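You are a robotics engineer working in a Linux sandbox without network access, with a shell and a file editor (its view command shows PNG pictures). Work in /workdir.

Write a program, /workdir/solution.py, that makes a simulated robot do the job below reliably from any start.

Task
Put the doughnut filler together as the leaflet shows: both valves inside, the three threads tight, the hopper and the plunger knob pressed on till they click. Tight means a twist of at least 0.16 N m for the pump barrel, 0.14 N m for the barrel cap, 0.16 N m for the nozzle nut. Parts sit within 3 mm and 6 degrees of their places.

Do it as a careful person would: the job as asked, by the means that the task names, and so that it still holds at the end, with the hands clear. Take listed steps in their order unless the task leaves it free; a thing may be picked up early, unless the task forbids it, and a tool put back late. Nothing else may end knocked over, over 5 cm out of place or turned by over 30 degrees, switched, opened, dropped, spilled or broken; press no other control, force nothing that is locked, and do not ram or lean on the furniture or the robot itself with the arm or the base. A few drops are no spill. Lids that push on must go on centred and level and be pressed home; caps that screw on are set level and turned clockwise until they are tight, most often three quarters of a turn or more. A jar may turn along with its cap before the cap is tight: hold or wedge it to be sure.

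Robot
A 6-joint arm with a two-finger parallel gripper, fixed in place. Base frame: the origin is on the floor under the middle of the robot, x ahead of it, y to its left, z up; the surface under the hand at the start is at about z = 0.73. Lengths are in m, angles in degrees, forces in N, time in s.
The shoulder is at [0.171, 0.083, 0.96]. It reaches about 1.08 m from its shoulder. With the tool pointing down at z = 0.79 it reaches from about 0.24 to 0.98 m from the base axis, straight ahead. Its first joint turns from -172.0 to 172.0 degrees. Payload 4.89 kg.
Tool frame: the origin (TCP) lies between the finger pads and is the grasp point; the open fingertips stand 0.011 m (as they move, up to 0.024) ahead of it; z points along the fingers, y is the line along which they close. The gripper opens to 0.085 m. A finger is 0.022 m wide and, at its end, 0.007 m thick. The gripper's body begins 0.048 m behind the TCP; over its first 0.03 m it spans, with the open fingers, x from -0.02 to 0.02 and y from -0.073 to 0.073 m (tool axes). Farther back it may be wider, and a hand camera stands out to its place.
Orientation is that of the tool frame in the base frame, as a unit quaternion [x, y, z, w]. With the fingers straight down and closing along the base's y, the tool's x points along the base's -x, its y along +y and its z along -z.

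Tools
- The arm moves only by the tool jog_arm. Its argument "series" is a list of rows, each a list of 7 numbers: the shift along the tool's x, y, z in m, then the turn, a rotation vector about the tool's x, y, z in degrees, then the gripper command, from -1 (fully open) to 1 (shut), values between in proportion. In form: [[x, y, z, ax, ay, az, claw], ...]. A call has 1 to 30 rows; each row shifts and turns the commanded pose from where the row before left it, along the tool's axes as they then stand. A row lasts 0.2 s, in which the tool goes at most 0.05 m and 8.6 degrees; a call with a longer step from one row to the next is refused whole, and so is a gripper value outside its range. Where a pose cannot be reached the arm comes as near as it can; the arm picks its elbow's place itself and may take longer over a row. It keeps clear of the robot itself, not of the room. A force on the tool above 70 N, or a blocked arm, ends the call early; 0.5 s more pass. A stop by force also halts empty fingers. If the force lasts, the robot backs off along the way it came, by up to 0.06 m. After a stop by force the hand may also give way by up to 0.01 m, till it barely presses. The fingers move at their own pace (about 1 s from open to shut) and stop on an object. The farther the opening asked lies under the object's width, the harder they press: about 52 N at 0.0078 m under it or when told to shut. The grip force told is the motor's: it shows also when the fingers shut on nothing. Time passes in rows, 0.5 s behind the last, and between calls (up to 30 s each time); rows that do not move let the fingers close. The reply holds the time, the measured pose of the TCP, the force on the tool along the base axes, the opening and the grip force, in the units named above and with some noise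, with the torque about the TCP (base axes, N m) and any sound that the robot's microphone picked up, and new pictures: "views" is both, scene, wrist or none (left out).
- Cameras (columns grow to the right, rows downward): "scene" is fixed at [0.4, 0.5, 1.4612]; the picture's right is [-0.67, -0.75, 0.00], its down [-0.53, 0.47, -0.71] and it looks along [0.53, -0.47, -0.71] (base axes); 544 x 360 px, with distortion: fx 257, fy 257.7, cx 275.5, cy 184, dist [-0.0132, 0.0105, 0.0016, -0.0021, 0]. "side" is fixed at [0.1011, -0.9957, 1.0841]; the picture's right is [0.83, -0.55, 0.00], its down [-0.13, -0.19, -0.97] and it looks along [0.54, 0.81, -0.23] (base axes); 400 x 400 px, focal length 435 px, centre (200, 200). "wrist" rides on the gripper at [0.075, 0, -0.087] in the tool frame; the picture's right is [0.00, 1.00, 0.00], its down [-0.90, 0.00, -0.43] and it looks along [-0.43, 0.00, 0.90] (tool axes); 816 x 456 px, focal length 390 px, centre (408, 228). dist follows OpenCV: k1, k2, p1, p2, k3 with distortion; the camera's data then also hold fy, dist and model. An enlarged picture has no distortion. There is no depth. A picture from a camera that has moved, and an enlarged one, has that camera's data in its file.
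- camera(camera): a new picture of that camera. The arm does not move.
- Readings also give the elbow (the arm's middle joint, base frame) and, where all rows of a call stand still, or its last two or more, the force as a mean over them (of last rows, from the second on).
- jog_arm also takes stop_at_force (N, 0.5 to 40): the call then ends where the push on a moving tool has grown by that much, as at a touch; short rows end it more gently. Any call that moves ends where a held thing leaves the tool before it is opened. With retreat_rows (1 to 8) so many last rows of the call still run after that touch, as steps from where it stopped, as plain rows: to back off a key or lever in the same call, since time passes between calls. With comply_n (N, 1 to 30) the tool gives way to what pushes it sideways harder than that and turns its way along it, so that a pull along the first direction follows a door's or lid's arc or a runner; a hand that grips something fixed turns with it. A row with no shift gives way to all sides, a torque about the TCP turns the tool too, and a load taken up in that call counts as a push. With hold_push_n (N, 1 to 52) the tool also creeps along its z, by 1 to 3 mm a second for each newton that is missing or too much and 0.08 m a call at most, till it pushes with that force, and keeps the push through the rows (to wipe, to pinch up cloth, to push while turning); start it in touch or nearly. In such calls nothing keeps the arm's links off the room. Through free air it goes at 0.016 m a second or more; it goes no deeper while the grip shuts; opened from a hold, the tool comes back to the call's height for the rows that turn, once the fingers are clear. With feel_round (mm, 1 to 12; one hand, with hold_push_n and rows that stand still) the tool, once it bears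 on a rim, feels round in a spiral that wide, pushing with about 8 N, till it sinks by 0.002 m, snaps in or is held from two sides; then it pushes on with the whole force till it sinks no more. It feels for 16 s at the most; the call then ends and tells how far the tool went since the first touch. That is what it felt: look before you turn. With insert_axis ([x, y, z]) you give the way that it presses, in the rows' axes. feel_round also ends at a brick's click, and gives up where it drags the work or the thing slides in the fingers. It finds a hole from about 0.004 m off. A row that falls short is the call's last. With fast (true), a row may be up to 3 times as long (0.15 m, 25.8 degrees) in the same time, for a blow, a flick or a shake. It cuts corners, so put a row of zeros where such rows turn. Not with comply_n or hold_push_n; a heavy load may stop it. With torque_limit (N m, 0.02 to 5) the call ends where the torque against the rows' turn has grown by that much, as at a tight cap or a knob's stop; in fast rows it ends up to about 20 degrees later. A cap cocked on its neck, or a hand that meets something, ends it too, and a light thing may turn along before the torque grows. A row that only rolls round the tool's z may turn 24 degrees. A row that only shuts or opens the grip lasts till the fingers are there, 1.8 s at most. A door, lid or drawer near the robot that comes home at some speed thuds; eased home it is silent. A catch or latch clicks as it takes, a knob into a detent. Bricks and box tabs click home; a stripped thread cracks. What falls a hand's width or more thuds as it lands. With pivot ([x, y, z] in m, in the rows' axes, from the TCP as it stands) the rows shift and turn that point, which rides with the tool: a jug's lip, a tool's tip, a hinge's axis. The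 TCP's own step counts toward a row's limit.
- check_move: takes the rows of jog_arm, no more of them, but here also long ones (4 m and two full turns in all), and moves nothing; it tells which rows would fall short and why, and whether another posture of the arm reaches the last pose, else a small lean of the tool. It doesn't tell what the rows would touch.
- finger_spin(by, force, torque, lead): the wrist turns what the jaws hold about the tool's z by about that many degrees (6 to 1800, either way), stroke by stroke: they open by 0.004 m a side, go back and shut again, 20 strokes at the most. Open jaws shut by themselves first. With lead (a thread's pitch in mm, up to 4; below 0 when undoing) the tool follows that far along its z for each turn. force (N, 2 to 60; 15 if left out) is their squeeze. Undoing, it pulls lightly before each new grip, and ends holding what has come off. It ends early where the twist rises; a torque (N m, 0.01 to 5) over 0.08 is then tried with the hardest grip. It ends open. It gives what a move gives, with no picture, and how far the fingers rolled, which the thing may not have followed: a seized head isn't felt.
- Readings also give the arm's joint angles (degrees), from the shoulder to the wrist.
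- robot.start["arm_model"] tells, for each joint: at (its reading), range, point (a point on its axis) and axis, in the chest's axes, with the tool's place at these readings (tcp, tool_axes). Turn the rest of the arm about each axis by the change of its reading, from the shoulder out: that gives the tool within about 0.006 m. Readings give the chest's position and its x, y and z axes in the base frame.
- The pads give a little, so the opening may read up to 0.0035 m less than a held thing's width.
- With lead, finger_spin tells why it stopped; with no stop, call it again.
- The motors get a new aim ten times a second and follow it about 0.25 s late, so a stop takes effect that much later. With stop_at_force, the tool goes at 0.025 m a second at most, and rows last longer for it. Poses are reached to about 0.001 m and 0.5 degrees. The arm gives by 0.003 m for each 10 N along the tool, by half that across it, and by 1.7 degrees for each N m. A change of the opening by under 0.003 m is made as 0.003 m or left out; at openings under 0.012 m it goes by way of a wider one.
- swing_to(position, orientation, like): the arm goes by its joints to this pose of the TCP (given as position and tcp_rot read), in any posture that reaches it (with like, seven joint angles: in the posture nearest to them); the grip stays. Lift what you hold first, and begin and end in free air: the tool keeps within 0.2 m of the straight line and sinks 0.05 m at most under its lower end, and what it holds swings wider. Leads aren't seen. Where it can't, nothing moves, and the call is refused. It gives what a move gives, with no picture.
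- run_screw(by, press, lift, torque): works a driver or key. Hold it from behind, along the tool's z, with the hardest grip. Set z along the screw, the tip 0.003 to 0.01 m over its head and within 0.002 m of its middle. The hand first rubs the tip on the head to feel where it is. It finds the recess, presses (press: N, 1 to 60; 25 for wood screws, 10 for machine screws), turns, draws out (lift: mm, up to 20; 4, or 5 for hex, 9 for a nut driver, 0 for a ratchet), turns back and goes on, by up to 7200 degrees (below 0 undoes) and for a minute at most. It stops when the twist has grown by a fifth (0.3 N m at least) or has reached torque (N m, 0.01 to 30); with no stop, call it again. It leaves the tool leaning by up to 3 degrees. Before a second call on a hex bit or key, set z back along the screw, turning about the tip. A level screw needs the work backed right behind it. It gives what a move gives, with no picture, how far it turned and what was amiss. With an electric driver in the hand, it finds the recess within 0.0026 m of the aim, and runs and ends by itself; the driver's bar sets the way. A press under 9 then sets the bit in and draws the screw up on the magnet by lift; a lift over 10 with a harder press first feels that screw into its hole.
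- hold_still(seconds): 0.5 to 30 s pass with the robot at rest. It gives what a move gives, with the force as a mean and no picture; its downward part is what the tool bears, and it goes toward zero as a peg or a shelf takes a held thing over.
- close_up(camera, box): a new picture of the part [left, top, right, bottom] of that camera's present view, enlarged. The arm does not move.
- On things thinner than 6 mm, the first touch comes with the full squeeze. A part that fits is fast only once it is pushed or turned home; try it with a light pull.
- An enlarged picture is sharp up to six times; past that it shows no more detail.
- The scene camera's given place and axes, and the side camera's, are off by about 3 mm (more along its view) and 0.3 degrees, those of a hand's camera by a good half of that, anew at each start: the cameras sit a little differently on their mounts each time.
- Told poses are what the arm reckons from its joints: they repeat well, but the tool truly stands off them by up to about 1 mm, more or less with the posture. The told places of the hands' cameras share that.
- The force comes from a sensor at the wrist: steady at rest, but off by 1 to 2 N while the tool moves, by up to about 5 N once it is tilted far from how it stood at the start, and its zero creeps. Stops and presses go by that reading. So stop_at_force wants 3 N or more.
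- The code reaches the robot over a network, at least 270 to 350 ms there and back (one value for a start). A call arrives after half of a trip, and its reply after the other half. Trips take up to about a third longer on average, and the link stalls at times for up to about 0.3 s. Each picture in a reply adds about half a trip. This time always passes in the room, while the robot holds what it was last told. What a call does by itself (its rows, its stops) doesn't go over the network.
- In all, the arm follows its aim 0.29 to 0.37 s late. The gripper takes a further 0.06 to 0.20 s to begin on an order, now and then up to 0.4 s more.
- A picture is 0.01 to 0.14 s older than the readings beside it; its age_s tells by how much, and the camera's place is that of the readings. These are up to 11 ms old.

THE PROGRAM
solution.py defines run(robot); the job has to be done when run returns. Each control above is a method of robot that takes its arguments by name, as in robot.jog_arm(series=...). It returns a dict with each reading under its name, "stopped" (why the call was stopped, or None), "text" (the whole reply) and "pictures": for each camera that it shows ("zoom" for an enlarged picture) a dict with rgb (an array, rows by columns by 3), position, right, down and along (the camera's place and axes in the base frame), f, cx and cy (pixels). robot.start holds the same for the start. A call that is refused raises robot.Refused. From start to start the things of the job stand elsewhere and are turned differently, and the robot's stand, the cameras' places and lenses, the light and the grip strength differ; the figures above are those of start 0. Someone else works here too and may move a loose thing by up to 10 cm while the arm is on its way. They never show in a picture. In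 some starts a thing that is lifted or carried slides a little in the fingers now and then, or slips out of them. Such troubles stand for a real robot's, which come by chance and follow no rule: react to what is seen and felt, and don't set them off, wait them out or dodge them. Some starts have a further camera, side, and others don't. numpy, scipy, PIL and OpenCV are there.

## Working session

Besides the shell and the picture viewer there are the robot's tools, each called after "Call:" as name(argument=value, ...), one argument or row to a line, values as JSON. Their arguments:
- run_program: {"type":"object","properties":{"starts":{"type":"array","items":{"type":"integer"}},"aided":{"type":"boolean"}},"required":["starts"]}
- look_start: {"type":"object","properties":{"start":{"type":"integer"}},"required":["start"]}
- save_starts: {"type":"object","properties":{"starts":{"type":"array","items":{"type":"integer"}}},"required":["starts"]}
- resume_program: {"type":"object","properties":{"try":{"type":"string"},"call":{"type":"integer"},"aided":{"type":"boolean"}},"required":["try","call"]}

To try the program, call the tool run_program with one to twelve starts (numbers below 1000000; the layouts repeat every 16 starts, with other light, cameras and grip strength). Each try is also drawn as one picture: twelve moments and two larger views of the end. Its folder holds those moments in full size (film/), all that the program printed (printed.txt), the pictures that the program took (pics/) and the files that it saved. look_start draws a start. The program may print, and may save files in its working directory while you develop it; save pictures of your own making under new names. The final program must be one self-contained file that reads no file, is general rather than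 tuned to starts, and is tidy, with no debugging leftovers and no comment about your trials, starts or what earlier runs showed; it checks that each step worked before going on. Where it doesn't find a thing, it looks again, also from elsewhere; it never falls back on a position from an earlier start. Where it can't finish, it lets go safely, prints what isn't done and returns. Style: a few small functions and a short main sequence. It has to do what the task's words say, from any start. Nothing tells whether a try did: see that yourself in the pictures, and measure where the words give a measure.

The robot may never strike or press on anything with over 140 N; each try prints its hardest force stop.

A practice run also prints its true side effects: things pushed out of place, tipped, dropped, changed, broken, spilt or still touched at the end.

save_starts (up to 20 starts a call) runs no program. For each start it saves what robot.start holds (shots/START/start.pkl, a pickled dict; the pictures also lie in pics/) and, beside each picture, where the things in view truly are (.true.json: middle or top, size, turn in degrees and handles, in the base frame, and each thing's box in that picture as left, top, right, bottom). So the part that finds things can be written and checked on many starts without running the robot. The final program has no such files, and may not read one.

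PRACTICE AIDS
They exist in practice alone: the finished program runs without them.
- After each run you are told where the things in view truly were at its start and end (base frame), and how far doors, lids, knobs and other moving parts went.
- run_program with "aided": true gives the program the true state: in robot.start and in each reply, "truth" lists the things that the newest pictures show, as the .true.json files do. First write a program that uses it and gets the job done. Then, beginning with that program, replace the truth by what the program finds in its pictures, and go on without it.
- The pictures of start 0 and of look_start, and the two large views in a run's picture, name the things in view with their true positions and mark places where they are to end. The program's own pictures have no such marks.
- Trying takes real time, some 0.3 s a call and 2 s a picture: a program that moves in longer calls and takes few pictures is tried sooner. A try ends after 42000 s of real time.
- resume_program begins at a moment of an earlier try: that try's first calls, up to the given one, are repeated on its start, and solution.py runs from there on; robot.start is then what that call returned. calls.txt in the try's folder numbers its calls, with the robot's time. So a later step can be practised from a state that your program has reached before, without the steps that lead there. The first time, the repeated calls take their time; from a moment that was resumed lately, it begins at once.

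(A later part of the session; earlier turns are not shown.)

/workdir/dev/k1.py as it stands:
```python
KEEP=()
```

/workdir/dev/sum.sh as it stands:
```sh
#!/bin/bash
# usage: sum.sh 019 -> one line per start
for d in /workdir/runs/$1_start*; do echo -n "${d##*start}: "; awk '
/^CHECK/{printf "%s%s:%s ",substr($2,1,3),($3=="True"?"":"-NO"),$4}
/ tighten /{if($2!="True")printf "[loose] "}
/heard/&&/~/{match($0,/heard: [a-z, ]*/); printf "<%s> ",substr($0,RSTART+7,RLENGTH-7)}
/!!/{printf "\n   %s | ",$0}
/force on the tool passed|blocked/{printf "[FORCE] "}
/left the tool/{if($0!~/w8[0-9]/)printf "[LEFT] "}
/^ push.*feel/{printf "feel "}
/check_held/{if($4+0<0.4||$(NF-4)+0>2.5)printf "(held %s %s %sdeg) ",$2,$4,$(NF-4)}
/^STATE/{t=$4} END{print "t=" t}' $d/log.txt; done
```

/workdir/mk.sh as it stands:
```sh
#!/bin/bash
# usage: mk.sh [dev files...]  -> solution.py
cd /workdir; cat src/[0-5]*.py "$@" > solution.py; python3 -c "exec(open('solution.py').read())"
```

View /workdir/tmp/p.png

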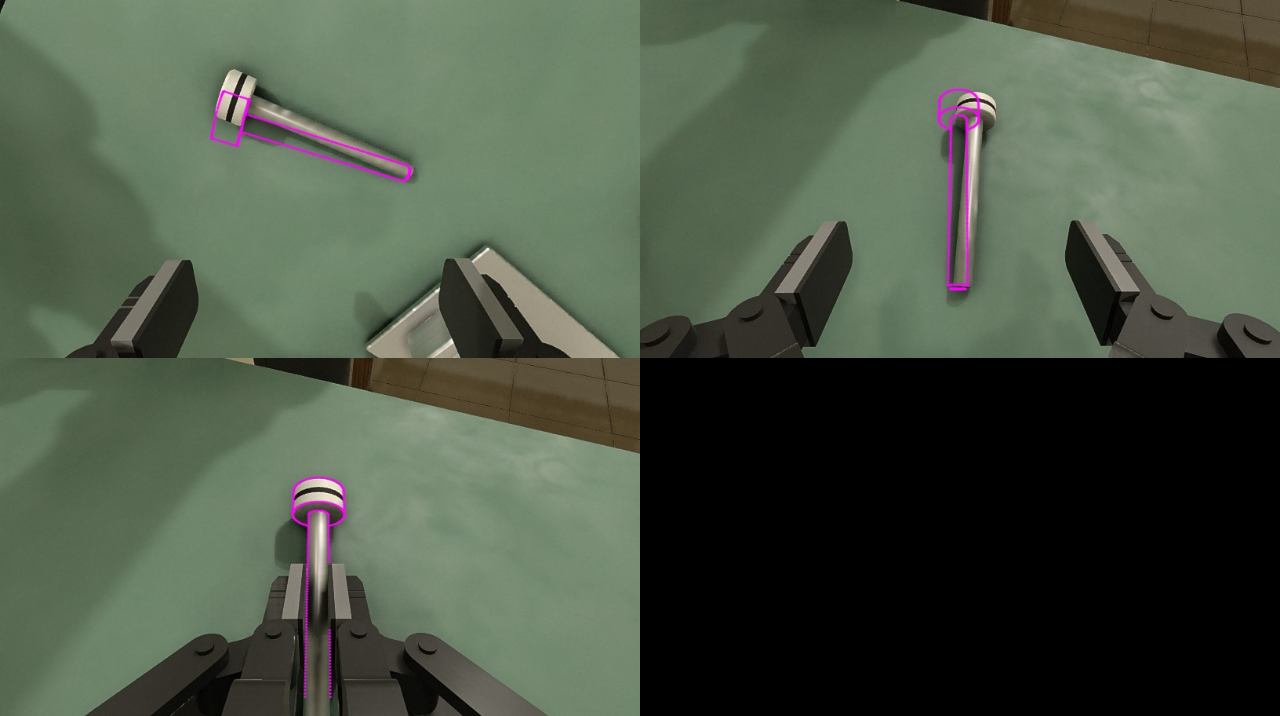

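```bash
cd /workdir; ./mk.sh dev/hook.py dev/dbg.py dev/k1.py; cp -r src tmp/src_ctx8b; rm -rf runs/02[45]_start*/pics runs/019_start*/pics; df -h /workdir | tail -1
```

```text
/dev/vda        252G  7.9G   74G  10% /
```

Call:
run_program(
  starts=[160,161,162,163,164,165,166,167],
)

```text
start 160: the program ran to its end; ended at 2215 s after 1157 calls; force stops 0; side effects: none; picture: runs/040_start160/film.png
truly, at the start (base frame, m): filler base middle [0.576, -0.226, 0.76], turned -24.0 degrees; valve middle [0.779, 0.03, 0.748], turned 116.0 degrees; valve middle [0.687, -0.08, 0.748], turned 26.0 degrees; piston middle [0.734, -0.401, 0.791], turned -105.0 degrees; return spring middle [0.634, -0.546, 0.745], turned -73.0 degrees; filling nozzle middle [0.531, -0.548, 0.772], turned -78.0 degrees; hopper lid middle [0.434, 0.149, 0.747], turned -16.0 degrees; pump barrel middle [0.371, -0.397, 0.749], turned -177.0 degrees; barrel cap middle [0.768, -0.271, 0.738], turned 102.0 degrees; plunger knob middle [0.532, -0.378, 0.744], turned 149.0 degrees; nozzle nut middle [0.812, -0.461, 0.738], turned -2.0 degrees; hopper middle [0.666, 0.129, 0.776], turned 142.0 degrees; piston holder middle [0.734, -0.401, 0.741], turned -105.0 degrees; order ticket middle [0.598, -0.618, 0.769], turned -90.0 degrees; ticket holder middle [0.598, -0.618, 0.742], turned -90.0 degrees
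truly, at the end (base frame, m): filler base middle [0.576, -0.226, 0.76], turned -24.0 degrees; valve middle [0.653, -0.26, 0.789], turned 88.0 degrees; valve middle [0.507, -0.194, 0.789], turned 6.0 degrees; piston middle [0.587, -0.231, 0.837], turned -106.0 degrees; return spring middle [0.587, -0.229, 0.866], turned -15.0 degrees; filling nozzle middle [0.652, -0.26, 0.827], turned -58.0 degrees; hopper lid middle [0.506, -0.194, 0.921], turned -56.0 degrees; pump barrel middle [0.587, -0.231, 0.808], turned -154.0 degrees; barrel cap middle [0.587, -0.231, 0.843], turned 73.0 degrees; plunger knob middle [0.587, -0.231, 0.898], turned 158.0 degrees; nozzle nut middle [0.652, -0.26, 0.784], turned 174.0 degrees; hopper middle [0.506, -0.195, 0.846], turned 37.0 degrees; draining board middle [0.648, 0.04, 0.739], turned -90.0 degrees; piston holder middle [0.734, -0.401, 0.741], turned -105.0 degrees; leaflet middle [0.917, -0.168, 0.863], turned -91.0 degrees

start 161: the program ran to its end; ended at 2147 s after 1070 calls; force stops 0; side effects: none; picture: runs/040_start161/film.png
truly, at the start (base frame, m): filler base middle [0.589, -0.117, 0.76], turned -6.0 degrees; valve middle [0.558, -0.23, 0.748], turned -6.0 degrees; valve middle [0.62, 0.262, 0.748], turned 168.0 degrees; piston middle [0.598, -0.506, 0.791], turned -80.0 degrees; return spring middle [0.382, -0.195, 0.745], turned 36.0 degrees; filling nozzle middle [0.479, -0.391, 0.772], turned 97.0 degrees; hopper lid middle [0.395, 0.131, 0.747], turned -122.0 degrees; pump barrel middle [0.491, -0.275, 0.749], turned -53.0 degrees; barrel cap middle [0.569, -0.368, 0.738], turned 145.0 degrees; plunger knob middle [0.627, -0.587, 0.744], turned -139.0 degrees; nozzle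 nut middle [0.501, -0.48, 0.738], turned -124.0 degrees; hopper middle [0.678, 0.148, 0.776], turned -160.0 degrees; draining board middle [0.617, 0.056, 0.739], turned -86.0 degrees; leaflet middle [0.855, -0.236, 0.863], turned -85.0 degrees; piston holder middle [0.598, -0.506, 0.741], turned -80.0 degrees
truly, at the end (base frame, m): filler base middle [0.589, -0.117, 0.76], turned -6.0 degrees; valve middle [0.514, -0.108, 0.789], turned 3.0 degrees; valve middle [0.672, -0.125, 0.79], turned -132.0 degrees; piston middle [0.598, -0.506, 0.791], turned -80.0 degrees; return spring middle [0.382, -0.195, 0.745], turned 36.0 degrees; filling nozzle middle [0.672, -0.125, 0.827], turned -33.0 degrees; hopper lid middle [0.395, 0.131, 0.747], turned -122.0 degrees; pump barrel middle [0.491, -0.275, 0.749], turned -53.0 degrees; barrel cap middle [0.569, -0.368, 0.738], turned 145.0 degrees; plunger knob middle [0.627, -0.587, 0.744], turned -139.0 degrees; nozzle nut middle [0.673, -0.125, 0.784], turned 16.0 degrees; hopper middle [0.678, 0.148, 0.776], turned -160.0 degrees; leaflet middle [0.855, -0.236, 0.863], turned -85.0 degrees; draining board middle [0.617, 0.056, 0.739], turned -86.0 degrees; piston holder middle [0.598, -0.506, 0.741], turned -80.0 degrees
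solution.py:135: RuntimeWarning: divide by zero encountered in divide
  enters, leaves = np.sort([(self.low - points) / (eye - points), (self.high - points) / (eye - points)], 0)
nozzle: the nozzle does not go in
Stopped: the nut could not be fitted. Not done: nut, barrel, piston, cap, spring, knob, hopper, lid

start 162: the program ran to its end; ended at 2293 s after 1173 calls; force stops 0; side effects: none; picture: runs/040_start162/film.png
truly, at the start (base frame, m): filler base middle [0.579, -0.228, 0.76], turned -90.0 degrees; valve middle [0.392, 0.01, 0.748], turned 29.0 degrees; valve middle [0.349, -0.273, 0.748], turned -141.0 degrees; piston middle [0.603, -0.472, 0.791], turned -114.0 degrees; return spring middle [0.536, -0.427, 0.745], turned -17.0 degrees; filling nozzle middle [0.624, -0.549, 0.772], turned 135.0 degrees; hopper lid middle [0.417, 0.131, 0.747], turned -74.0 degrees; pump barrel middle [0.712, -0.604, 0.749], turned 18.0 degrees; barrel cap middle [0.452, -0.468, 0.738], turned 174.0 degrees; plunger knob middle [0.68, -0.344, 0.744], turned -8.0 degrees; nozzle nut middle [0.408, -0.337, 0.738], turned 144.0 degrees; hopper middle [0.648, -0.006, 0.802], turned -86.0 degrees; draining board middle [0.604, -0.021, 0.739], turned -86.0 degrees
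truly, at the end (base frame, m): filler base middle [0.579, -0.228, 0.76], turned -90.0 degrees; valve middle [0.578, -0.313, 0.789], turned 99.0 degrees; valve middle [0.579, -0.153, 0.789], turned -111.0 degrees; piston middle [0.578, -0.24, 0.837], turned -106.0 degrees; return spring middle [0.578, -0.239, 0.866], turned -6.0 degrees; filling nozzle middle [0.579, -0.313, 0.827], turned 144.0 degrees; hopper lid middle [0.578, -0.152, 0.921], turned -104.0 degrees; pump barrel middle [0.579, -0.24, 0.808], turned -179.0 degrees; barrel cap middle [0.579, -0.24, 0.843], turned -98.0 degrees; plunger knob middle [0.578, -0.24, 0.898], turned 22.0 degrees; nozzle nut middle [0.579, -0.312, 0.784], turned -121.0 degrees; hopper middle [0.579, -0.152, 0.846], turned -112.0 degrees; draining board middle [0.605, -0.02, 0.739], turned -86.0 degrees; leaflet middle [0.855, -0.301, 0.863], turned -93.0 degrees; piston holder middle [0.603, -0.472, 0.741], turned -114.0 degrees
barrel: the barrel is not where it was

start 163: the program ran to its end; ended at 1902 s after 1049 calls; force stops 0; side effects: none; picture: runs/040_start163/film.png
truly, at the start (base frame, m): filler base middle [0.571, -0.112, 0.76], turned -87.0 degrees; valve middle [0.53, 0.404, 0.748], turned 141.0 degrees; valve middle [0.459, -0.108, 0.748], turned 112.0 degrees; piston middle [0.641, -0.298, 0.791], turned -107.0 degrees; return spring middle [0.535, -0.311, 0.745], turned 46.0 degrees; filling nozzle middle [0.783, -0.35, 0.772], turned -167.0 degrees; hopper lid middle [0.666, 0.305, 0.747], turned -106.0 degrees; pump barrel middle [0.508, -0.421, 0.749], turned 149.0 degrees; barrel cap middle [0.387, -0.039, 0.738], turned 39.0 degrees; plunger knob middle [0.687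, -0.017, 0.744], turned 180.0 degrees; nozzle nut middle [0.408, -0.213, 0.738], turned -92.0 degrees; hopper middle [0.636, 0.155, 0.802], turned -82.0 degrees; draining board middle [0.593, 0.136, 0.739], turned -82.0 degrees; leaflet middle [0.855, -0.073, 0.863], turned -88.0 degrees
truly, at the end (base frame, m): filler base middle [0.57, -0.111, 0.76], turned -87.0 degrees; valve middle [0.575, -0.196, 0.789], turned 86.0 degrees; valve middle [0.566, -0.036, 0.789], turned 122.0 degrees; piston middle [0.571, -0.123, 0.837], turned -98.0 degrees; return spring middle [0.571, -0.123, 0.866], turned 71.0 degrees; filling nozzle middle [0.575, -0.195, 0.827], turned -157.0 degrees; hopper lid middle [0.565, -0.036, 0.921], turned -146.0 degrees; pump barrel middle [0.571, -0.123, 0.808], turned 87.0 degrees; barrel cap middle [0.571, -0.123, 0.843], turned -152.0 degrees; plunger knob middle [0.571, -0.123, 0.898], turned 160.0 degrees; nozzle nut middle [0.575, -0.195, 0.784], turned -7.0 degrees; hopper middle [0.566, -0.035, 0.846], turned -120.0 degrees; draining board middle [0.593, 0.136, 0.739], turned -82.0 degrees; leaflet middle [0.855, -0.073, 0.863], turned -88.0 degrees; piston holder middle [0.641, -0.298, 0.741], turned -107.0 degrees

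start 164: the program ran to its end; ended at 2275 s after 1172 calls; force stops 0; side effects: none; picture: runs/040_start164/film.png
truly, at the start (base frame, m): filler base middle [0.706, 0.179, 0.76], turned 1.0 degrees; valve middle [0.562, 0.496, 0.748], turned 148.0 degrees; valve middle [0.513, 0.227, 0.748], turned -25.0 degrees; piston middle [0.756, 0.012, 0.791], turned -104.0 degrees; return spring middle [0.767, -0.148, 0.745], turned 63.0 degrees; filling nozzle middle [0.79, -0.088, 0.772], turned 175.0 degrees; hopper lid middle [0.454, 0.526, 0.747], turned 29.0 degrees; pump barrel middle [0.447, -0.058, 0.749], turned 100.0 degrees; barrel cap middle [0.586, 0.052, 0.738], turned 161.0 degrees; plunger knob middle [0.828, 0.059, 0.744], turned -172.0 degrees; nozzle nut middle [0.663, 0.02, 0.738], turned 91.0 degrees; hopper middle [0.79, 0.513, 0.775], turned 166.0 degrees
truly, at the end (base frame, m): filler base middle [0.706, 0.179, 0.76], turned 1.0 degrees; valve middle [0.79, 0.181, 0.789], turned 117.0 degrees; valve middle [0.63, 0.177, 0.789], turned -35.0 degrees; piston middle [0.718, 0.179, 0.837], turned -94.0 degrees; return spring middle [0.718, 0.179, 0.866], turned 83.0 degrees; filling nozzle middle [0.79, 0.181, 0.827], turned -165.0 degrees; hopper lid middle [0.63, 0.177, 0.921], turned -11.0 degrees; pump barrel middle [0.718, 0.179, 0.808], turned -135.0 degrees; barrel cap middle [0.718, 0.179, 0.843], turned -136.0 degrees; plunger knob middle [0.718, 0.179, 0.898], turned -161.0 degrees; nozzle nut middle [0.79, 0.181, 0.784], turned -99.0 degrees; hopper middle [0.63, 0.177, 0.846], turned 91.0 degrees; draining board middle [0.725, 0.402, 0.739], turned -76.0 degrees; piston holder middle [0.756, 0.012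, 0.741], turned -104.0 degrees; leaflet middle [0.967, 0.215, 0.863], turned -90.0 degrees
cap: the cap is not where it was

start 165: the program ran to its end; ended at 2630 s after 1363 calls; force stops 0; side effects: none; picture: runs/040_start165/film.png
truly, at the start (base frame, m): filler base middle [0.578, -0.185, 0.76], turned -90.0 degrees; valve middle [0.401, -0.106, 0.748], turned 109.0 degrees; valve middle [0.762, 0.11, 0.748], turned -167.0 degrees; piston middle [0.636, -0.451, 0.791], turned -69.0 degrees; return spring middle [0.544, -0.369, 0.745], turned 165.0 degrees; filling nozzle middle [0.721, -0.44, 0.772], turned -171.0 degrees; hopper lid middle [0.73, 0.29, 0.747], turned -71.0 degrees; pump barrel middle [0.453, -0.191, 0.749], turned 135.0 degrees; barrel cap middle [0.479, -0.419, 0.738], turned -150.0 degrees; plunger knob middle [0.56, -0.474, 0.744], turned 102.0 degrees; nozzle nut middle [0.663, -0.354, 0.738], turned -61.0 degrees; hopper middle [0.704, -0.169, 0.77], turned -2.0 degrees; order ticket middle [0.548, -0.618, 0.769], turned -90.0 degrees
truly, at the end (base frame, m): filler base middle [0.578, -0.185, 0.76], turned -90.0 degrees; valve middle [0.578, -0.109, 0.789], turned 79.0 degrees; valve middle [0.579, -0.269, 0.789], turned 154.0 degrees; piston middle [0.578, -0.196, 0.837], turned -50.0 degrees; return spring middle [0.579, -0.197, 0.866], turned -174.0 degrees; filling nozzle middle [0.579, -0.268, 0.827], turned -172.0 degrees; hopper lid middle [0.578, -0.108, 0.921], turned -111.0 degrees; pump barrel middle [0.578, -0.197, 0.808], turned 46.0 degrees; barrel cap middle [0.578, -0.197, 0.843], turned -50.0 degrees; plunger knob middle [0.578, -0.196, 0.898], turned 122.0 degrees; nozzle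 nut middle [0.578, -0.269, 0.784], turned -94.0 degrees; hopper middle [0.578, -0.109, 0.846], turned 70.0 degrees; draining board middle [0.598, 0.04, 0.739], turned -90.0 degrees; leaflet middle [0.867, -0.185, 0.863], turned -90.0 degrees
nut: the nut slipped out
nut: the nut slipped out

start 166: the program ran to its end; ended at 2447 s after 1259 calls; force stops 0; side effects: none; picture: runs/040_start166/film.png
truly, at the start (base frame, m): filler base middle [0.735, 0.111, 0.76], turned 78.0 degrees; valve middle [0.571, 0.139, 0.748], turned 47.0 degrees; valve middle [0.615, 0.189, 0.748], turned -71.0 degrees; piston middle [0.926, -0.032, 0.791], turned -123.0 degrees; return spring middle [0.887, 0.073, 0.745], turned 60.0 degrees; filling nozzle middle [0.752, -0.125, 0.772], turned 139.0 degrees; hopper lid middle [0.677, 0.561, 0.747], turned 145.0 degrees; pump barrel middle [0.578, 0.022, 0.749], turned -8.0 degrees; barrel cap middle [0.879, -0.151, 0.738], turned -116.0 degrees; plunger knob middle [0.542, 0.237, 0.744], turned -51.0 degrees; nozzle nut middle [0.63, -0.106, 0.738], turned 19.0 degrees; hopper middle [0.882, 0.573, 0.77], turned -78.0 degrees; draining board middle [0.748, 0.39, 0.739], turned -90.0 degrees
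truly, at the end (base frame, m): filler base middle [0.735, 0.111, 0.76], turned 78.0 degrees; valve middle [0.753, 0.193, 0.789], turned 58.0 degrees; valve middle [0.719, 0.037, 0.789], turned -82.0 degrees; piston middle [0.738, 0.123, 0.838], turned -124.0 degrees; return spring middle [0.739, 0.123, 0.866], turned 70.0 degrees; filling nozzle middle [0.754, 0.193, 0.827], turned 158.0 degrees; hopper lid middle [0.719, 0.037, 0.921], turned 104.0 degrees; pump barrel middle [0.738, 0.123, 0.808], turned -130.0 degrees; barrel cap middle [0.738, 0.123, 0.843], turned -41.0 degrees; plunger knob middle [0.738, 0.123, 0.898], turned -61.0 degrees; nozzle nut middle [0.753, 0.193, 0.784], turned 103.0 degrees; hopper middle [0.719, 0.037, 0.846], turned 82.0 degrees; piston holder middle [0.926, -0.032, 0.741], turned -123.0 degrees; leaflet middle [1.021, 0.245, 0.863], turned -91.0 degrees; order ticket middle [0.698, -0.268, 0.769], turned -90.0 degrees; ticket holder middle [0.698, -0.268, 0.742], turned -90.0 degrees

start 167: the program ran to its end; ended at 1851 s after 1022 calls; force stops 0; side effects: none; picture: runs/040_start167/film.png
truly, at the start (base frame, m): filler base middle [0.579, 0.139, 0.76], turned 93.0 degrees; valve middle [0.683, 0.126, 0.748], turned 96.0 degrees; valve middle [0.65, 0.587, 0.748], turned -20.0 degrees; piston middle [0.71, -0.039, 0.791], turned -98.0 degrees; return spring middle [0.329, 0.013, 0.745], turned -136.0 degrees; filling nozzle middle [0.704, 0.258, 0.772], turned -166.0 degrees; hopper lid middle [0.415, 0.648, 0.747], turned 7.0 degrees; pump barrel middle [0.415, 0.089, 0.749], turned 30.0 degrees; barrel cap middle [0.383, 0.33, 0.738], turned 28.0 degrees; plunger knob middle [0.615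, -0.119, 0.744], turned -79.0 degrees; nozzle nut middle [0.535, -0.083, 0.738], turned -6.0 degrees; hopper middle [0.672, 0.38, 0.802], turned -101.0 degrees; order ticket middle [0.548, -0.218, 0.769], turned -90.0 degrees; ticket holder middle [0.548, -0.218, 0.742], turned -90.0 degrees; sealed chocolate doughnut middle [0.521, -0.331, 0.77], turned -90.0 degrees; sealed pineapple doughnut middle [0.578, -0.331, 0.77], turned -90.0 degrees
truly, at the end (base frame, m): filler base middle [0.579, 0.139, 0.76], turned 93.0 degrees; valve middle [0.583, 0.063, 0.789], turned 86.0 degrees; valve middle [0.576, 0.223, 0.789], turned -49.0 degrees; piston middle [0.579, 0.151, 0.837], turned -79.0 degrees; return spring middle [0.578, 0.151, 0.866], turned -7.0 degrees; filling nozzle middle [0.576, 0.223, 0.827], turned 153.0 degrees; hopper lid middle [0.583, 0.063, 0.921], turned -53.0 degrees; pump barrel middle [0.579, 0.151, 0.808], turned -130.0 degrees; barrel cap middle [0.579, 0.151, 0.843], turned -3.0 degrees; plunger knob middle [0.579, 0.151, 0.898], turned -49.0 degrees; nozzle nut middle [0.576, 0.223, 0.784], turned 108.0 degrees; hopper middle [0.583, 0.063, 0.846], turned -128.0 degrees; piston holder middle [0.71, -0.039, 0.741], turned -98.0 degrees; leaflet middle [0.866, 0.184, 0.863], turned -92.0 degrees; order ticket middle [0.548, -0.218, 0.769], turned -90.0 degrees; draining board middle [0.626, 0.376, 0.739], turned -101.0 degrees
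```

```bash
cd /workdir; dev/sum.sh 040 | cut -c1-330; grep -v "~\|turn " runs/040_start161/log.txt | sed -n '/STATE 1/,$p' | cut -c1-150 | head -120
```

```text
160: val:1.6 val:2.0 noz:0.2 nut:1.9 bar:0.4 pis:0.3 feel cap:1.2 spr:0.1 <snap> kno:1.6 <snap> hop:0.2 lid:1.0 t=2214.4
161: val:2.5 feel val:5.4 val:1.0 feel feel feel feel feel feel 
     !! insert the nozzle does not go in | noz-NO:-55.0 feel feel feel feel feel feel noz:2.8 noz:-1.3 nut:3.0 nut:2.8 nut:3.0 nut:3.1 nut:3.3 nut:3.4 nut:3.3 nut:3.5 nut:3.6 nut:3.4 t=966.8
162: val:1.6 val:1.2 noz:0.1 nut:1.6 
     !! grasp the barrel is not where it was | bar-NO:-19.1 bar:0.2 pis:1.1 feel cap:0.4 spr:2.2 <snap> kno:2.1 <snap> hop:0.3 lid:0.3 t=2292.6
163: val:0.8 val:0.7 noz:-0.2 nut:1.2 bar:0.1 pis:0.1 feel cap:0.7 spr:-0.3 <snap> kno:0.5 <snap> hop:-0.1 lid:0.1 t=1901.1
164: val:0.9 val:0.8 noz:1.6 nut:1.1 bar:-0.6 pis:1.1 
     !! grasp the cap is not where it was | cap-NO:-105.0 cap:1.1 spr:-1.8 <snap> kno:0.4 (held hopper 0.75 3.1deg) <snap> hop:-0.4 lid:0.1 t=2274.7
165: val:0.7 val:0.4 noz:0.4 [LEFT] 
     !! fetch the nut slipped out | nut-NO:-16.7 [LEFT] 
     !! fetch the nut slipped out | nut-NO:-16.2 nut:0.8 bar:-0.3 pis:-0.0 feel cap:0.0 spr:-1.8 <snap> kno:0.3 (held hopper 0.34 0.0deg) <snap> hop:-0.2 lid:0.3 t=2629.3
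166: val:-3.1 val:-1.6 noz:-3.1 nut:-0.3 bar:-2.2 pis:-3.0 feel cap:-1.2 cap:-0.9 cap:-0.1 spr:-1.1 <snap> kno:-0.1 <snap> hop:-0.2 feel lid:-0.7 t=2446.5
167: val:0.1 val:0.5 noz:0.2 nut:0.6 bar:-0.1 pis:0.3 feel cap:0.9 (held spring 0.71 3.3deg) spr:-1.4 <snap> kno:0.5 feel <snap> hop:0.1 lid:0.4 t=1850.8
STATE 1 time 251.2
   fit#9 valve grasp 0.7 moved [3.9, -0.5, 0.0] 0.0 tilt 0.0 z -0.0
   fit#10 valve grasp 0.39 moved [0.6, 0.0, 0.0] 0.0 tilt 0.1 z 0.1
 grasp valve t275 z47.4 F[-0.5, 0.4, 0.0] w12.0/50 inhand [0.1, 0.0, 47.3] lean 0.0
   fit#11 valve check_held 0.44 moved [0.2, -0.3, -0.0] 0.0 tilt 0.1 z 29.6
   fit#12 valve check_held 0.45 moved [0.1, -0.0, -0.0] 0.0 tilt 0.1 z 75.2
   fit#13 base insert 0.76 moved [0.3, 0.5, 1.1] 0.0 tilt 0.0 z 1.1
 lower gap 7.9 off [0.1, 0.7] tilt 0.0 t298 z96.2 F[-0.5, -0.6, 0.3] w12.0/50
 push 10 feel t312 z90.1 F[0.4, -1.4, -0.4] w12.0/50 foot 42.8 
 push 12  t315 z89.9 F[-3.1, 0.7, 11.1] w12.0/49 foot 42.6 mean force: [-3.36, 0.5, 11.27]
 push 20  t318 z88.4 F[-4.1, -0.3, 20.1] w12.0/50 foot 41.1 mean force: [-4.03, -0.16, 18.96]
 push 28  t322 z88.2 F[-8.4, -1.4, 29.4] w12.0/50 foot 40.9 mean force: [-7.18, -0.23, 27.36]
   fit#14 base check 0.46 moved [-1.3, -0.8, 0.0] 0.0 tilt 0.0 z 0.0
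   fit#15 valve check 0.48 moved [0.0, 0.4, 0.9] 1.4 tilt 1.4 z 42.0
   fit#16 valve check 0.49 moved [0.3, 0.0, 0.4] 1.3 tilt 1.3 z 46.4
CHECK valve True 5.4 tilt 1.3 t348 z126.9 F[-0.5, -0.8, 0.0] w85.3/0
   fit#17 valve grasp 0.76 moved [0.3, -0.0, -0.0] 2.0 tilt 0.7 z 46.4
   fit#18 valve grasp 0.61 moved [0.2, 0.3, -0.0] 0.0 tilt 0.7 z 46.6
 grasp valve t371 z94.1 F[-2.8, -1.9, 0.6] w12.0/50 inhand [-0.7, 1.5, 47.5] lean 1.0
 push 12  t375 z93.9 F[-5.7, -1.0, 11.6] w12.0/50 foot 46.4 mean force: [-5.81, -0.9, 11.37]
 push 20  t378 z93.9 F[-8.0, 0.0, 20.9] w12.0/50 foot 46.4 mean force: [-7.94, -0.07, 19.45]
 push 28  t382 z93.8 F[-10.2, 0.8, 27.4] w12.0/50 foot 46.3 mean force: [-9.91, 0.66, 27.06]
 push 36  t385 z93.6 F[-9.8, -0.6, 35.7] w12.0/50 foot 46.1 mean force: [-10.12, -0.18, 35.05]
   fit#18 base check 0.48 moved [-0.0, -0.0, 0.0] 0.0 tilt 0.0 z 0.0
   fit#19 valve check 0.49 moved [0.0, 0.3, 1.0] 1.8 tilt 1.8 z 42.0
   fit#20 valve check 0.48 moved [0.4, 0.2, 0.6] 1.4 tilt 1.4 z 46.6
CHECK valve True 1.0 tilt 1.8 t411 z127.3 F[-1.2, -0.5, -0.3] w85.3/0
STATE 2 time 410.8
   fit#21 nozzle grasp 0.73 moved [1.5, -0.8, 0.0] 0.0 tilt 0.0 z -0.0
   fit#22 nozzle grasp 0.44 moved [0.4, 0.3, -0.0] 0.0 tilt 0.0 z -0.2
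 grasp nozzle t436 z70.9 F[-0.9, -0.4, 0.4] w7.5/50 inhand [-0.4, 0.7, 71.1] lean 0.0
   fit#23 nozzle check_held 0.59 moved [1.0, -0.5, 0.0] 0.0 tilt 0.0 z 29.8
   fit#24 nozzle check_held 0.67 moved [0.4, 1.1, 4.1] 0.8 tilt 0.7 z 33.8
   fit#25 nozzle check_held 0.67 moved [0.0, 0.0, 0.0] 0.0 tilt 0.3 z 98.5
   fit#26 base insert 0.67 moved [1.0, 0.5, 0.6] 0.0 tilt 0.0 z 0.6
 lower gap 3.8 off [0.7, -0.5] tilt 0.0 t461 z125.9 F[-0.6, -0.1, 0.4] w7.5/50
 push 10 feel t478 z125.6 F[-4.7, -3.0, 8.5] w7.5/50 foot 58.5 mean force: [-1.25, -0.02, 7.35] | the tool went since the first touch: [-0.0001, 0.001
 push 10 feel t496 z125.3 F[2.5, -0.7, 6.0] w7.5/49 foot 58.2 mean force: [-1.69, -1.45, 7.45] | the tool went since the first touch: [-0.0017, -0.000
 push 10 feel t513 z124.8 F[-2.7, 6.0, 7.6] w7.5/49 foot 57.8 mean force: [-1.02, 0.12, 7.44] | the tool went since the first touch: [0.0014, -0.0017,
   fit#27 nozzle check_held 0.68 moved [0.5, -0.0, 0.0] 0.0 tilt 0.3 z 97.5
   fit#28 nozzle check_held 0.68 moved [0.3, 0.1, 0.9] 0.5 tilt 0.2 z 98.5
   fit#28 base insert 0.76 moved [0.1, 0.3, 0.6] 0.0 tilt 0.0 z 0.6
 lower gap 4.0 off [0.5, -0.1] tilt 0.0 t532 z125.1 F[-0.6, 0.0, -0.2] w7.5/50
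 push 10 feel t550 z124.8 F[0.9, -3.6, 6.7] w7.5/50 foot 58.7 mean force: [-1.21, -0.2, 7.43] | the tool went since the first touch: [-0.0013, 0.0009,
 push 10 feel t567 z124.2 F[-6.4, -2.8, 9.5] w7.5/50 foot 58.1 mean force: [-0.97, -0.91, 7.51] | the tool went since the first touch: [0.0012, 0.0011
 push 10 feel t584 z124.3 F[-4.1, -4.0, 7.0] w7.5/50 foot 58.2 mean force: [-2.34, -1.58, 7.52] | the tool went since the first touch: [0.0007, 0.0014
  !! insert the nozzle does not go in
   fit#29 nozzle check_held 0.66 moved [0.0, -0.4, 0.0] 0.0 tilt 0.2 z 23.0
 lower gap 3.2 off [0.1, -0.1] tilt 0.0 t607 z69.3 F[-0.8, 0.3, 0.0] w7.5/50
   fit#30 base check 0.57 moved [-1.4, -0.5, 0.0] 0.0 tilt 0.0 z 0.0
   fit#31 nozzle check 0.31 moved [0.2, -0.0, -4.0] 0.1 tilt 0.1 z 51.0
CHECK nozzle False -55.0 tilt 0.0 t628 z189.5 F[-0.2, -0.1, -0.1] w85.3/0
  find nozzle 0.36 ([374.6, -329.8, 772.0], 0.0) 4
   fit#32 nozzle confirm 0.46 at [375.2, -328.3, 772.0] moved 1.7 tilt 0.0 colour True
   fit#33 nozzle grasp 0.73 moved [1.3, -1.7, 0.0] 0.0 tilt 0.0 z -0.0
   fit#34 nozzle grasp 0.44 moved [0.4, 0.2, 0.0] 0.0 tilt 0.1 z 0.2
 grasp nozzle t727 z71.5 F[-0.6, -0.4, 0.4] w7.5/50 inhand [-0.2, 0.6, 71.3] lean 0.0
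   fit#35 nozzle check_held 0.57 moved [1.2, -0.3, 0.0] 0.0 tilt 0.1 z 29.7
   fit#36 nozzle check_held 0.66 moved [0.7, 1.0, 3.8] 0.9 tilt 0.8 z 33.5
   fit#37 nozzle check_held 0.68 moved [-0.0, 0.0, 0.0] 0.0 tilt 0.4 z 98.3
   fit#38 base insert 0.76 moved [1.2, 0.7, 0.5] 0.0 tilt 0.0 z 0.5
 lower gap 3.9 off [-0.1, 0.1] tilt 0.0 t752 z126.4 F[-0.2, 0.3, 0.8] w7.5/50
 push 10 feel t769 z126.0 F[-5.8, 2.8, 7.7] w7.5/50 foot 58.5 mean force: [-1.36, 0.25, 7.47] | the tool went since the first touch: [0.0021, -0.0002,
 push 10 feel t787 z125.8 F[0.9, 3.0, 6.2] w7.5/50 foot 58.3 mean force: [-2.03, -0.34, 7.45] | the tool went since the first touch: [-0.0009, -0.0013
 push 10 feel t804 z125.6 F[-3.5, -4.2, 9.1] w7.5/50 foot 58.1 mean force: [-1.23, 0.92, 7.62] | the tool went since the first touch: [-0.0001, 0.0015
   fit#39 nozzle check_held 0.66 moved [0.1, -0.0, 0.0] 0.0 tilt 0.2 z 97.7
   fit#39 base insert 0.76 moved [0.4, 0.1, 0.5] 0.0 tilt 0.0 z 0.5
 lower gap 3.1 off [-0.5, 0.3] tilt 0.0 t823 z125.6 F[-1.1, 0.0, -0.1] w7.5/50
 push 10 feel t841 z125.3 F[0.7, -5.3, 9.0] w7.5/49 foot 57.8 mean force: [-0.66, -0.79, 7.16] | the tool went since the first touch: [-0.0013, 0.0009
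 push 10 feel t858 z125.1 F[-4.2, -4.3, 8.3] w7.5/50 foot 57.6 mean force: [-0.73, -1.41, 7.32] | the tool went since the first touch: [0.0007, 0.0016
 push 10 feel t875 z124.7 F[-3.1, -3.3, 8.2] w7.5/50 foot 57.2 mean force: [-0.83, -1.72, 7.12] | the tool went since the first touch: [-0.0024, -0.00
   fit#40 base check 0.58 moved [-1.7, -1.0, 0.0] 0.0 tilt 0.0 z 0.0
   fit#41 nozzle check 0.45 moved [0.1, -1.1, 2.8] 0.5 tilt 0.5 z 57.8
CHECK nozzle True 2.8 tilt 0.5 t902 z188.7 F[-0.6, -0.6, -0.4] w85.3/0
   fit#42 nozzle grasp 0.67 moved [-0.6, 1.4, 0.0] 0.0 tilt 0.5 z 57.8
   fit#43 nozzle grasp 0.54 moved [0.4, 0.2, 0.0] 0.0 tilt 0.5 z 57.8
 grasp nozzle t925 z129.0 F[-1.1, -1.9, -0.5] w7.5/50 inhand [-0.1, 1.4, 71.1] lean 1.0
   fit#44 nozzle check_held 0.64 moved [0.1, 0.1, 0.0] 0.0 tilt 0.5 z 87.5
   fit#45 nozzle check_held 0.7 moved [0.0, 0.1, 0.0] 0.0 tilt 0.2 z 97.8
   fit#46 base insert 0.74 moved [1.1, 0.7, 0.6] 0.0 tilt 0.0 z 0.6
 lower gap 2.3 off [-0.4, -0.1] tilt 0.0 t947 z128.4 F[-0.4, -0.2, -0.2] w7.5/50
   fit#47 base check 0.57 moved [-1.2, -0.7, 0.0] 0.0 tilt 0.0 z 0.0
   fit#48 nozzle check 0.38 moved [0.2, -0.0, -1.3] 1.6 tilt 1.6 z 53.7
CHECK nozzle True -1.3 tilt 1.6 t967 z189.3 F[-1.2, -1.0, -0.2] w85.3/0
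STATE 3 time 966.8
   fit#49 nut grasp 0.77 moved [0.7, -3.2, 0.0] 0.0 tilt 0.0 z -0.0
   fit#50 nut grasp 0.81 moved [1.6, -0.2, 0.0] 0.0 tilt 0.1 z 0.3
 grasp nut t992 z28.7 F[-1.6, -0.5, 0.4] w41.6/48 inhand [-7.6, 1.6, 28.3] lean 30.0
   fit#51 nut check_held 0.79 moved [0.1, 0.2, 0.0] 0.0 tilt 0.1 z 29.8
   fit#52 nut check_held 0.82 moved [0.0, 0.0, 0.0] 0.0 tilt 0.3 z 160.0
   fit#52 base insert 0.49 moved [-0.2, 0.8, 0.5] 0.0 tilt 0.0 z 0.5
   fit#53 nozzle insert 0.41 moved [-0.3, -0.4, -0.0] 0.0 tilt 1.5 z 53.7
 lower gap 3.4 off [1.4, 0.6] tilt 0.0 t1026 z77.8 F[-1.0, -0.9, -0.2] w41.6/49
 tighten True
   fit#54 base check 0.42 moved [0.7, -0.9, 0.0] 0.0 tilt 0.0 z 0.0
   fit#55 nut check 0.49 moved [-0.5, 0.7, 3.0] 0.2 tilt 0.3 z 49.0
   fit#56 nut check 0.46 moved [-0.6, 0.3, 0.1] 0.7 tilt 0.7 z 51.1
CHECK nut True 3.0 tilt 0.3 t1398 z122.0 F[-0.8, 0.0, -0.1] w85.3/0
   fit#57 nut grasp 0.72 moved [0.1, 1.2, 0.0] 0.0 tilt 0.3 z 49.0
   fit#58 nut grasp 0.6 moved [0.3, 0.8, -0.0] 0.0 tilt 0.3 z 49.4
 grasp nut t1420 z76.8 F[3.2, -4.1, 0.5] w42.1/48 inhand [-6.6, 2.0, 27.7] lean 29.0
 tighten True
   fit#58 base check 0.42 moved [-0.0, 0.2, 0.0] 0.0 tilt 0.0 z 0.0
   fit#59 nut check 0.49 moved [-0.5, 0.9, 2.8] 0.2 tilt 0.2 z 48.7
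   fit#60 nut check 0.46 moved [-0.7, 0.6, -0.2] 1.0 tilt 1.0 z 50.8
CHECK nut True 2.8 tilt 0.2 t1481 z122.5 F[-1.0, 0.3, -0.5] w85.3/0
   fit#61 nut grasp 0.73 moved [0.2, 1.0, -0.0] 0.0 tilt 0.2 z 48.7
   fit#62 nut grasp 0.63 moved [0.0, 0.6, -0.0] 0.0 tilt 0.3 z 48.8
 grasp nut t1504 z76.7 F[1.8, -2.6, -1.6] w42.1/49 inhand [-7.9, 1.8, 27.8] lean 30.0
 tighten True
   fit#62 base check 0.44 moved [0.1, 0.3, 0.0] 0.0 tilt 0.0 z 0.0
   fit#63 nut check 0.5 moved [-0.6, 1.0, 3.0] 0.5 tilt 0.5 z 49.0
   fit#64 nut check 0.45 moved [-0.2, 0.5, -0.2] 0.9 tilt 0.9 z 50.8
CHECK nut True 3.0 tilt 0.5 t1561 z122.0 F[-1.2, 0.4, -0.6] w85.3/0
   fit#65 nut grasp 0.7 moved [-0.0, 0.9, 0.0] 0.0 tilt 0.5 z 49.0
   fit#66 nut grasp 0.61 moved [0.4, 0.7, -0.0] 0.0 tilt 0.6 z 49.4
 grasp nut t1583 z78.0 F[4.3, -1.8, -0.6] w42.1/48 inhand [-8.1, 1.9, 28.3] lean 30.0
 tighten True
   fit#67 base check 0.39 moved [0.0, -0.3, 0.0] 0.0 tilt 0.0 z 0.0
   fit#68 nut check 0.48 moved [-1.0, 1.0, 3.1] 1.0 tilt 1.0 z 49.1
```

```bash
cd /workdir; ls src dev; wc -l src/*
```

```text
dev:
c1.py
crops.py
dbg.py
drop.py
e1.py
e2.py
e3.py
e4.py
e5.py
ed.py
g1.py
g2.py
geo.py
h1.py
h2.py
h3.py
hook.py
k1.py
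lib0.py
m1.py
m2.py
m3.py
m4.py
m5.py
m6.py
montage.py
off.py
p0.py
p1.py
prof.py
prof2.py
r1.py
r2.py
r3.py
rect.py
resume.py
sum.sh
t_154.py
t_154b.py
t_bad.py
t_bar.py
t_col.py
t_colour.py
t_dbg.py
t_drop.py
t_far.py
t_flip.py
t_hop.py
t_hover.py
t_lean.py
t_lean2.py
t_lean3.py
t_loop.py
t_marks.py
t_moved.py
t_nudge.py
t_p2.py
t_plan.py
t_room.py
t_state.py
t_survey.py
tq.sh
ts.sh
x1.py

src:
00_geometry.py
10_parts.py
20_vision.py
30_survey.py
40_arm.py
50_plan.py
55_scout.py
57_hands.py
59_main.py
  169 src/00_geometry.py
   78 src/10_parts.py
  149 src/20_vision.py
  236 src/30_survey.py
  140 src/40_arm.py
   52 src/50_plan.py
  164 src/55_scout.py
  385 src/57_hands.py
   77 src/59_main.py
 1450 total
```

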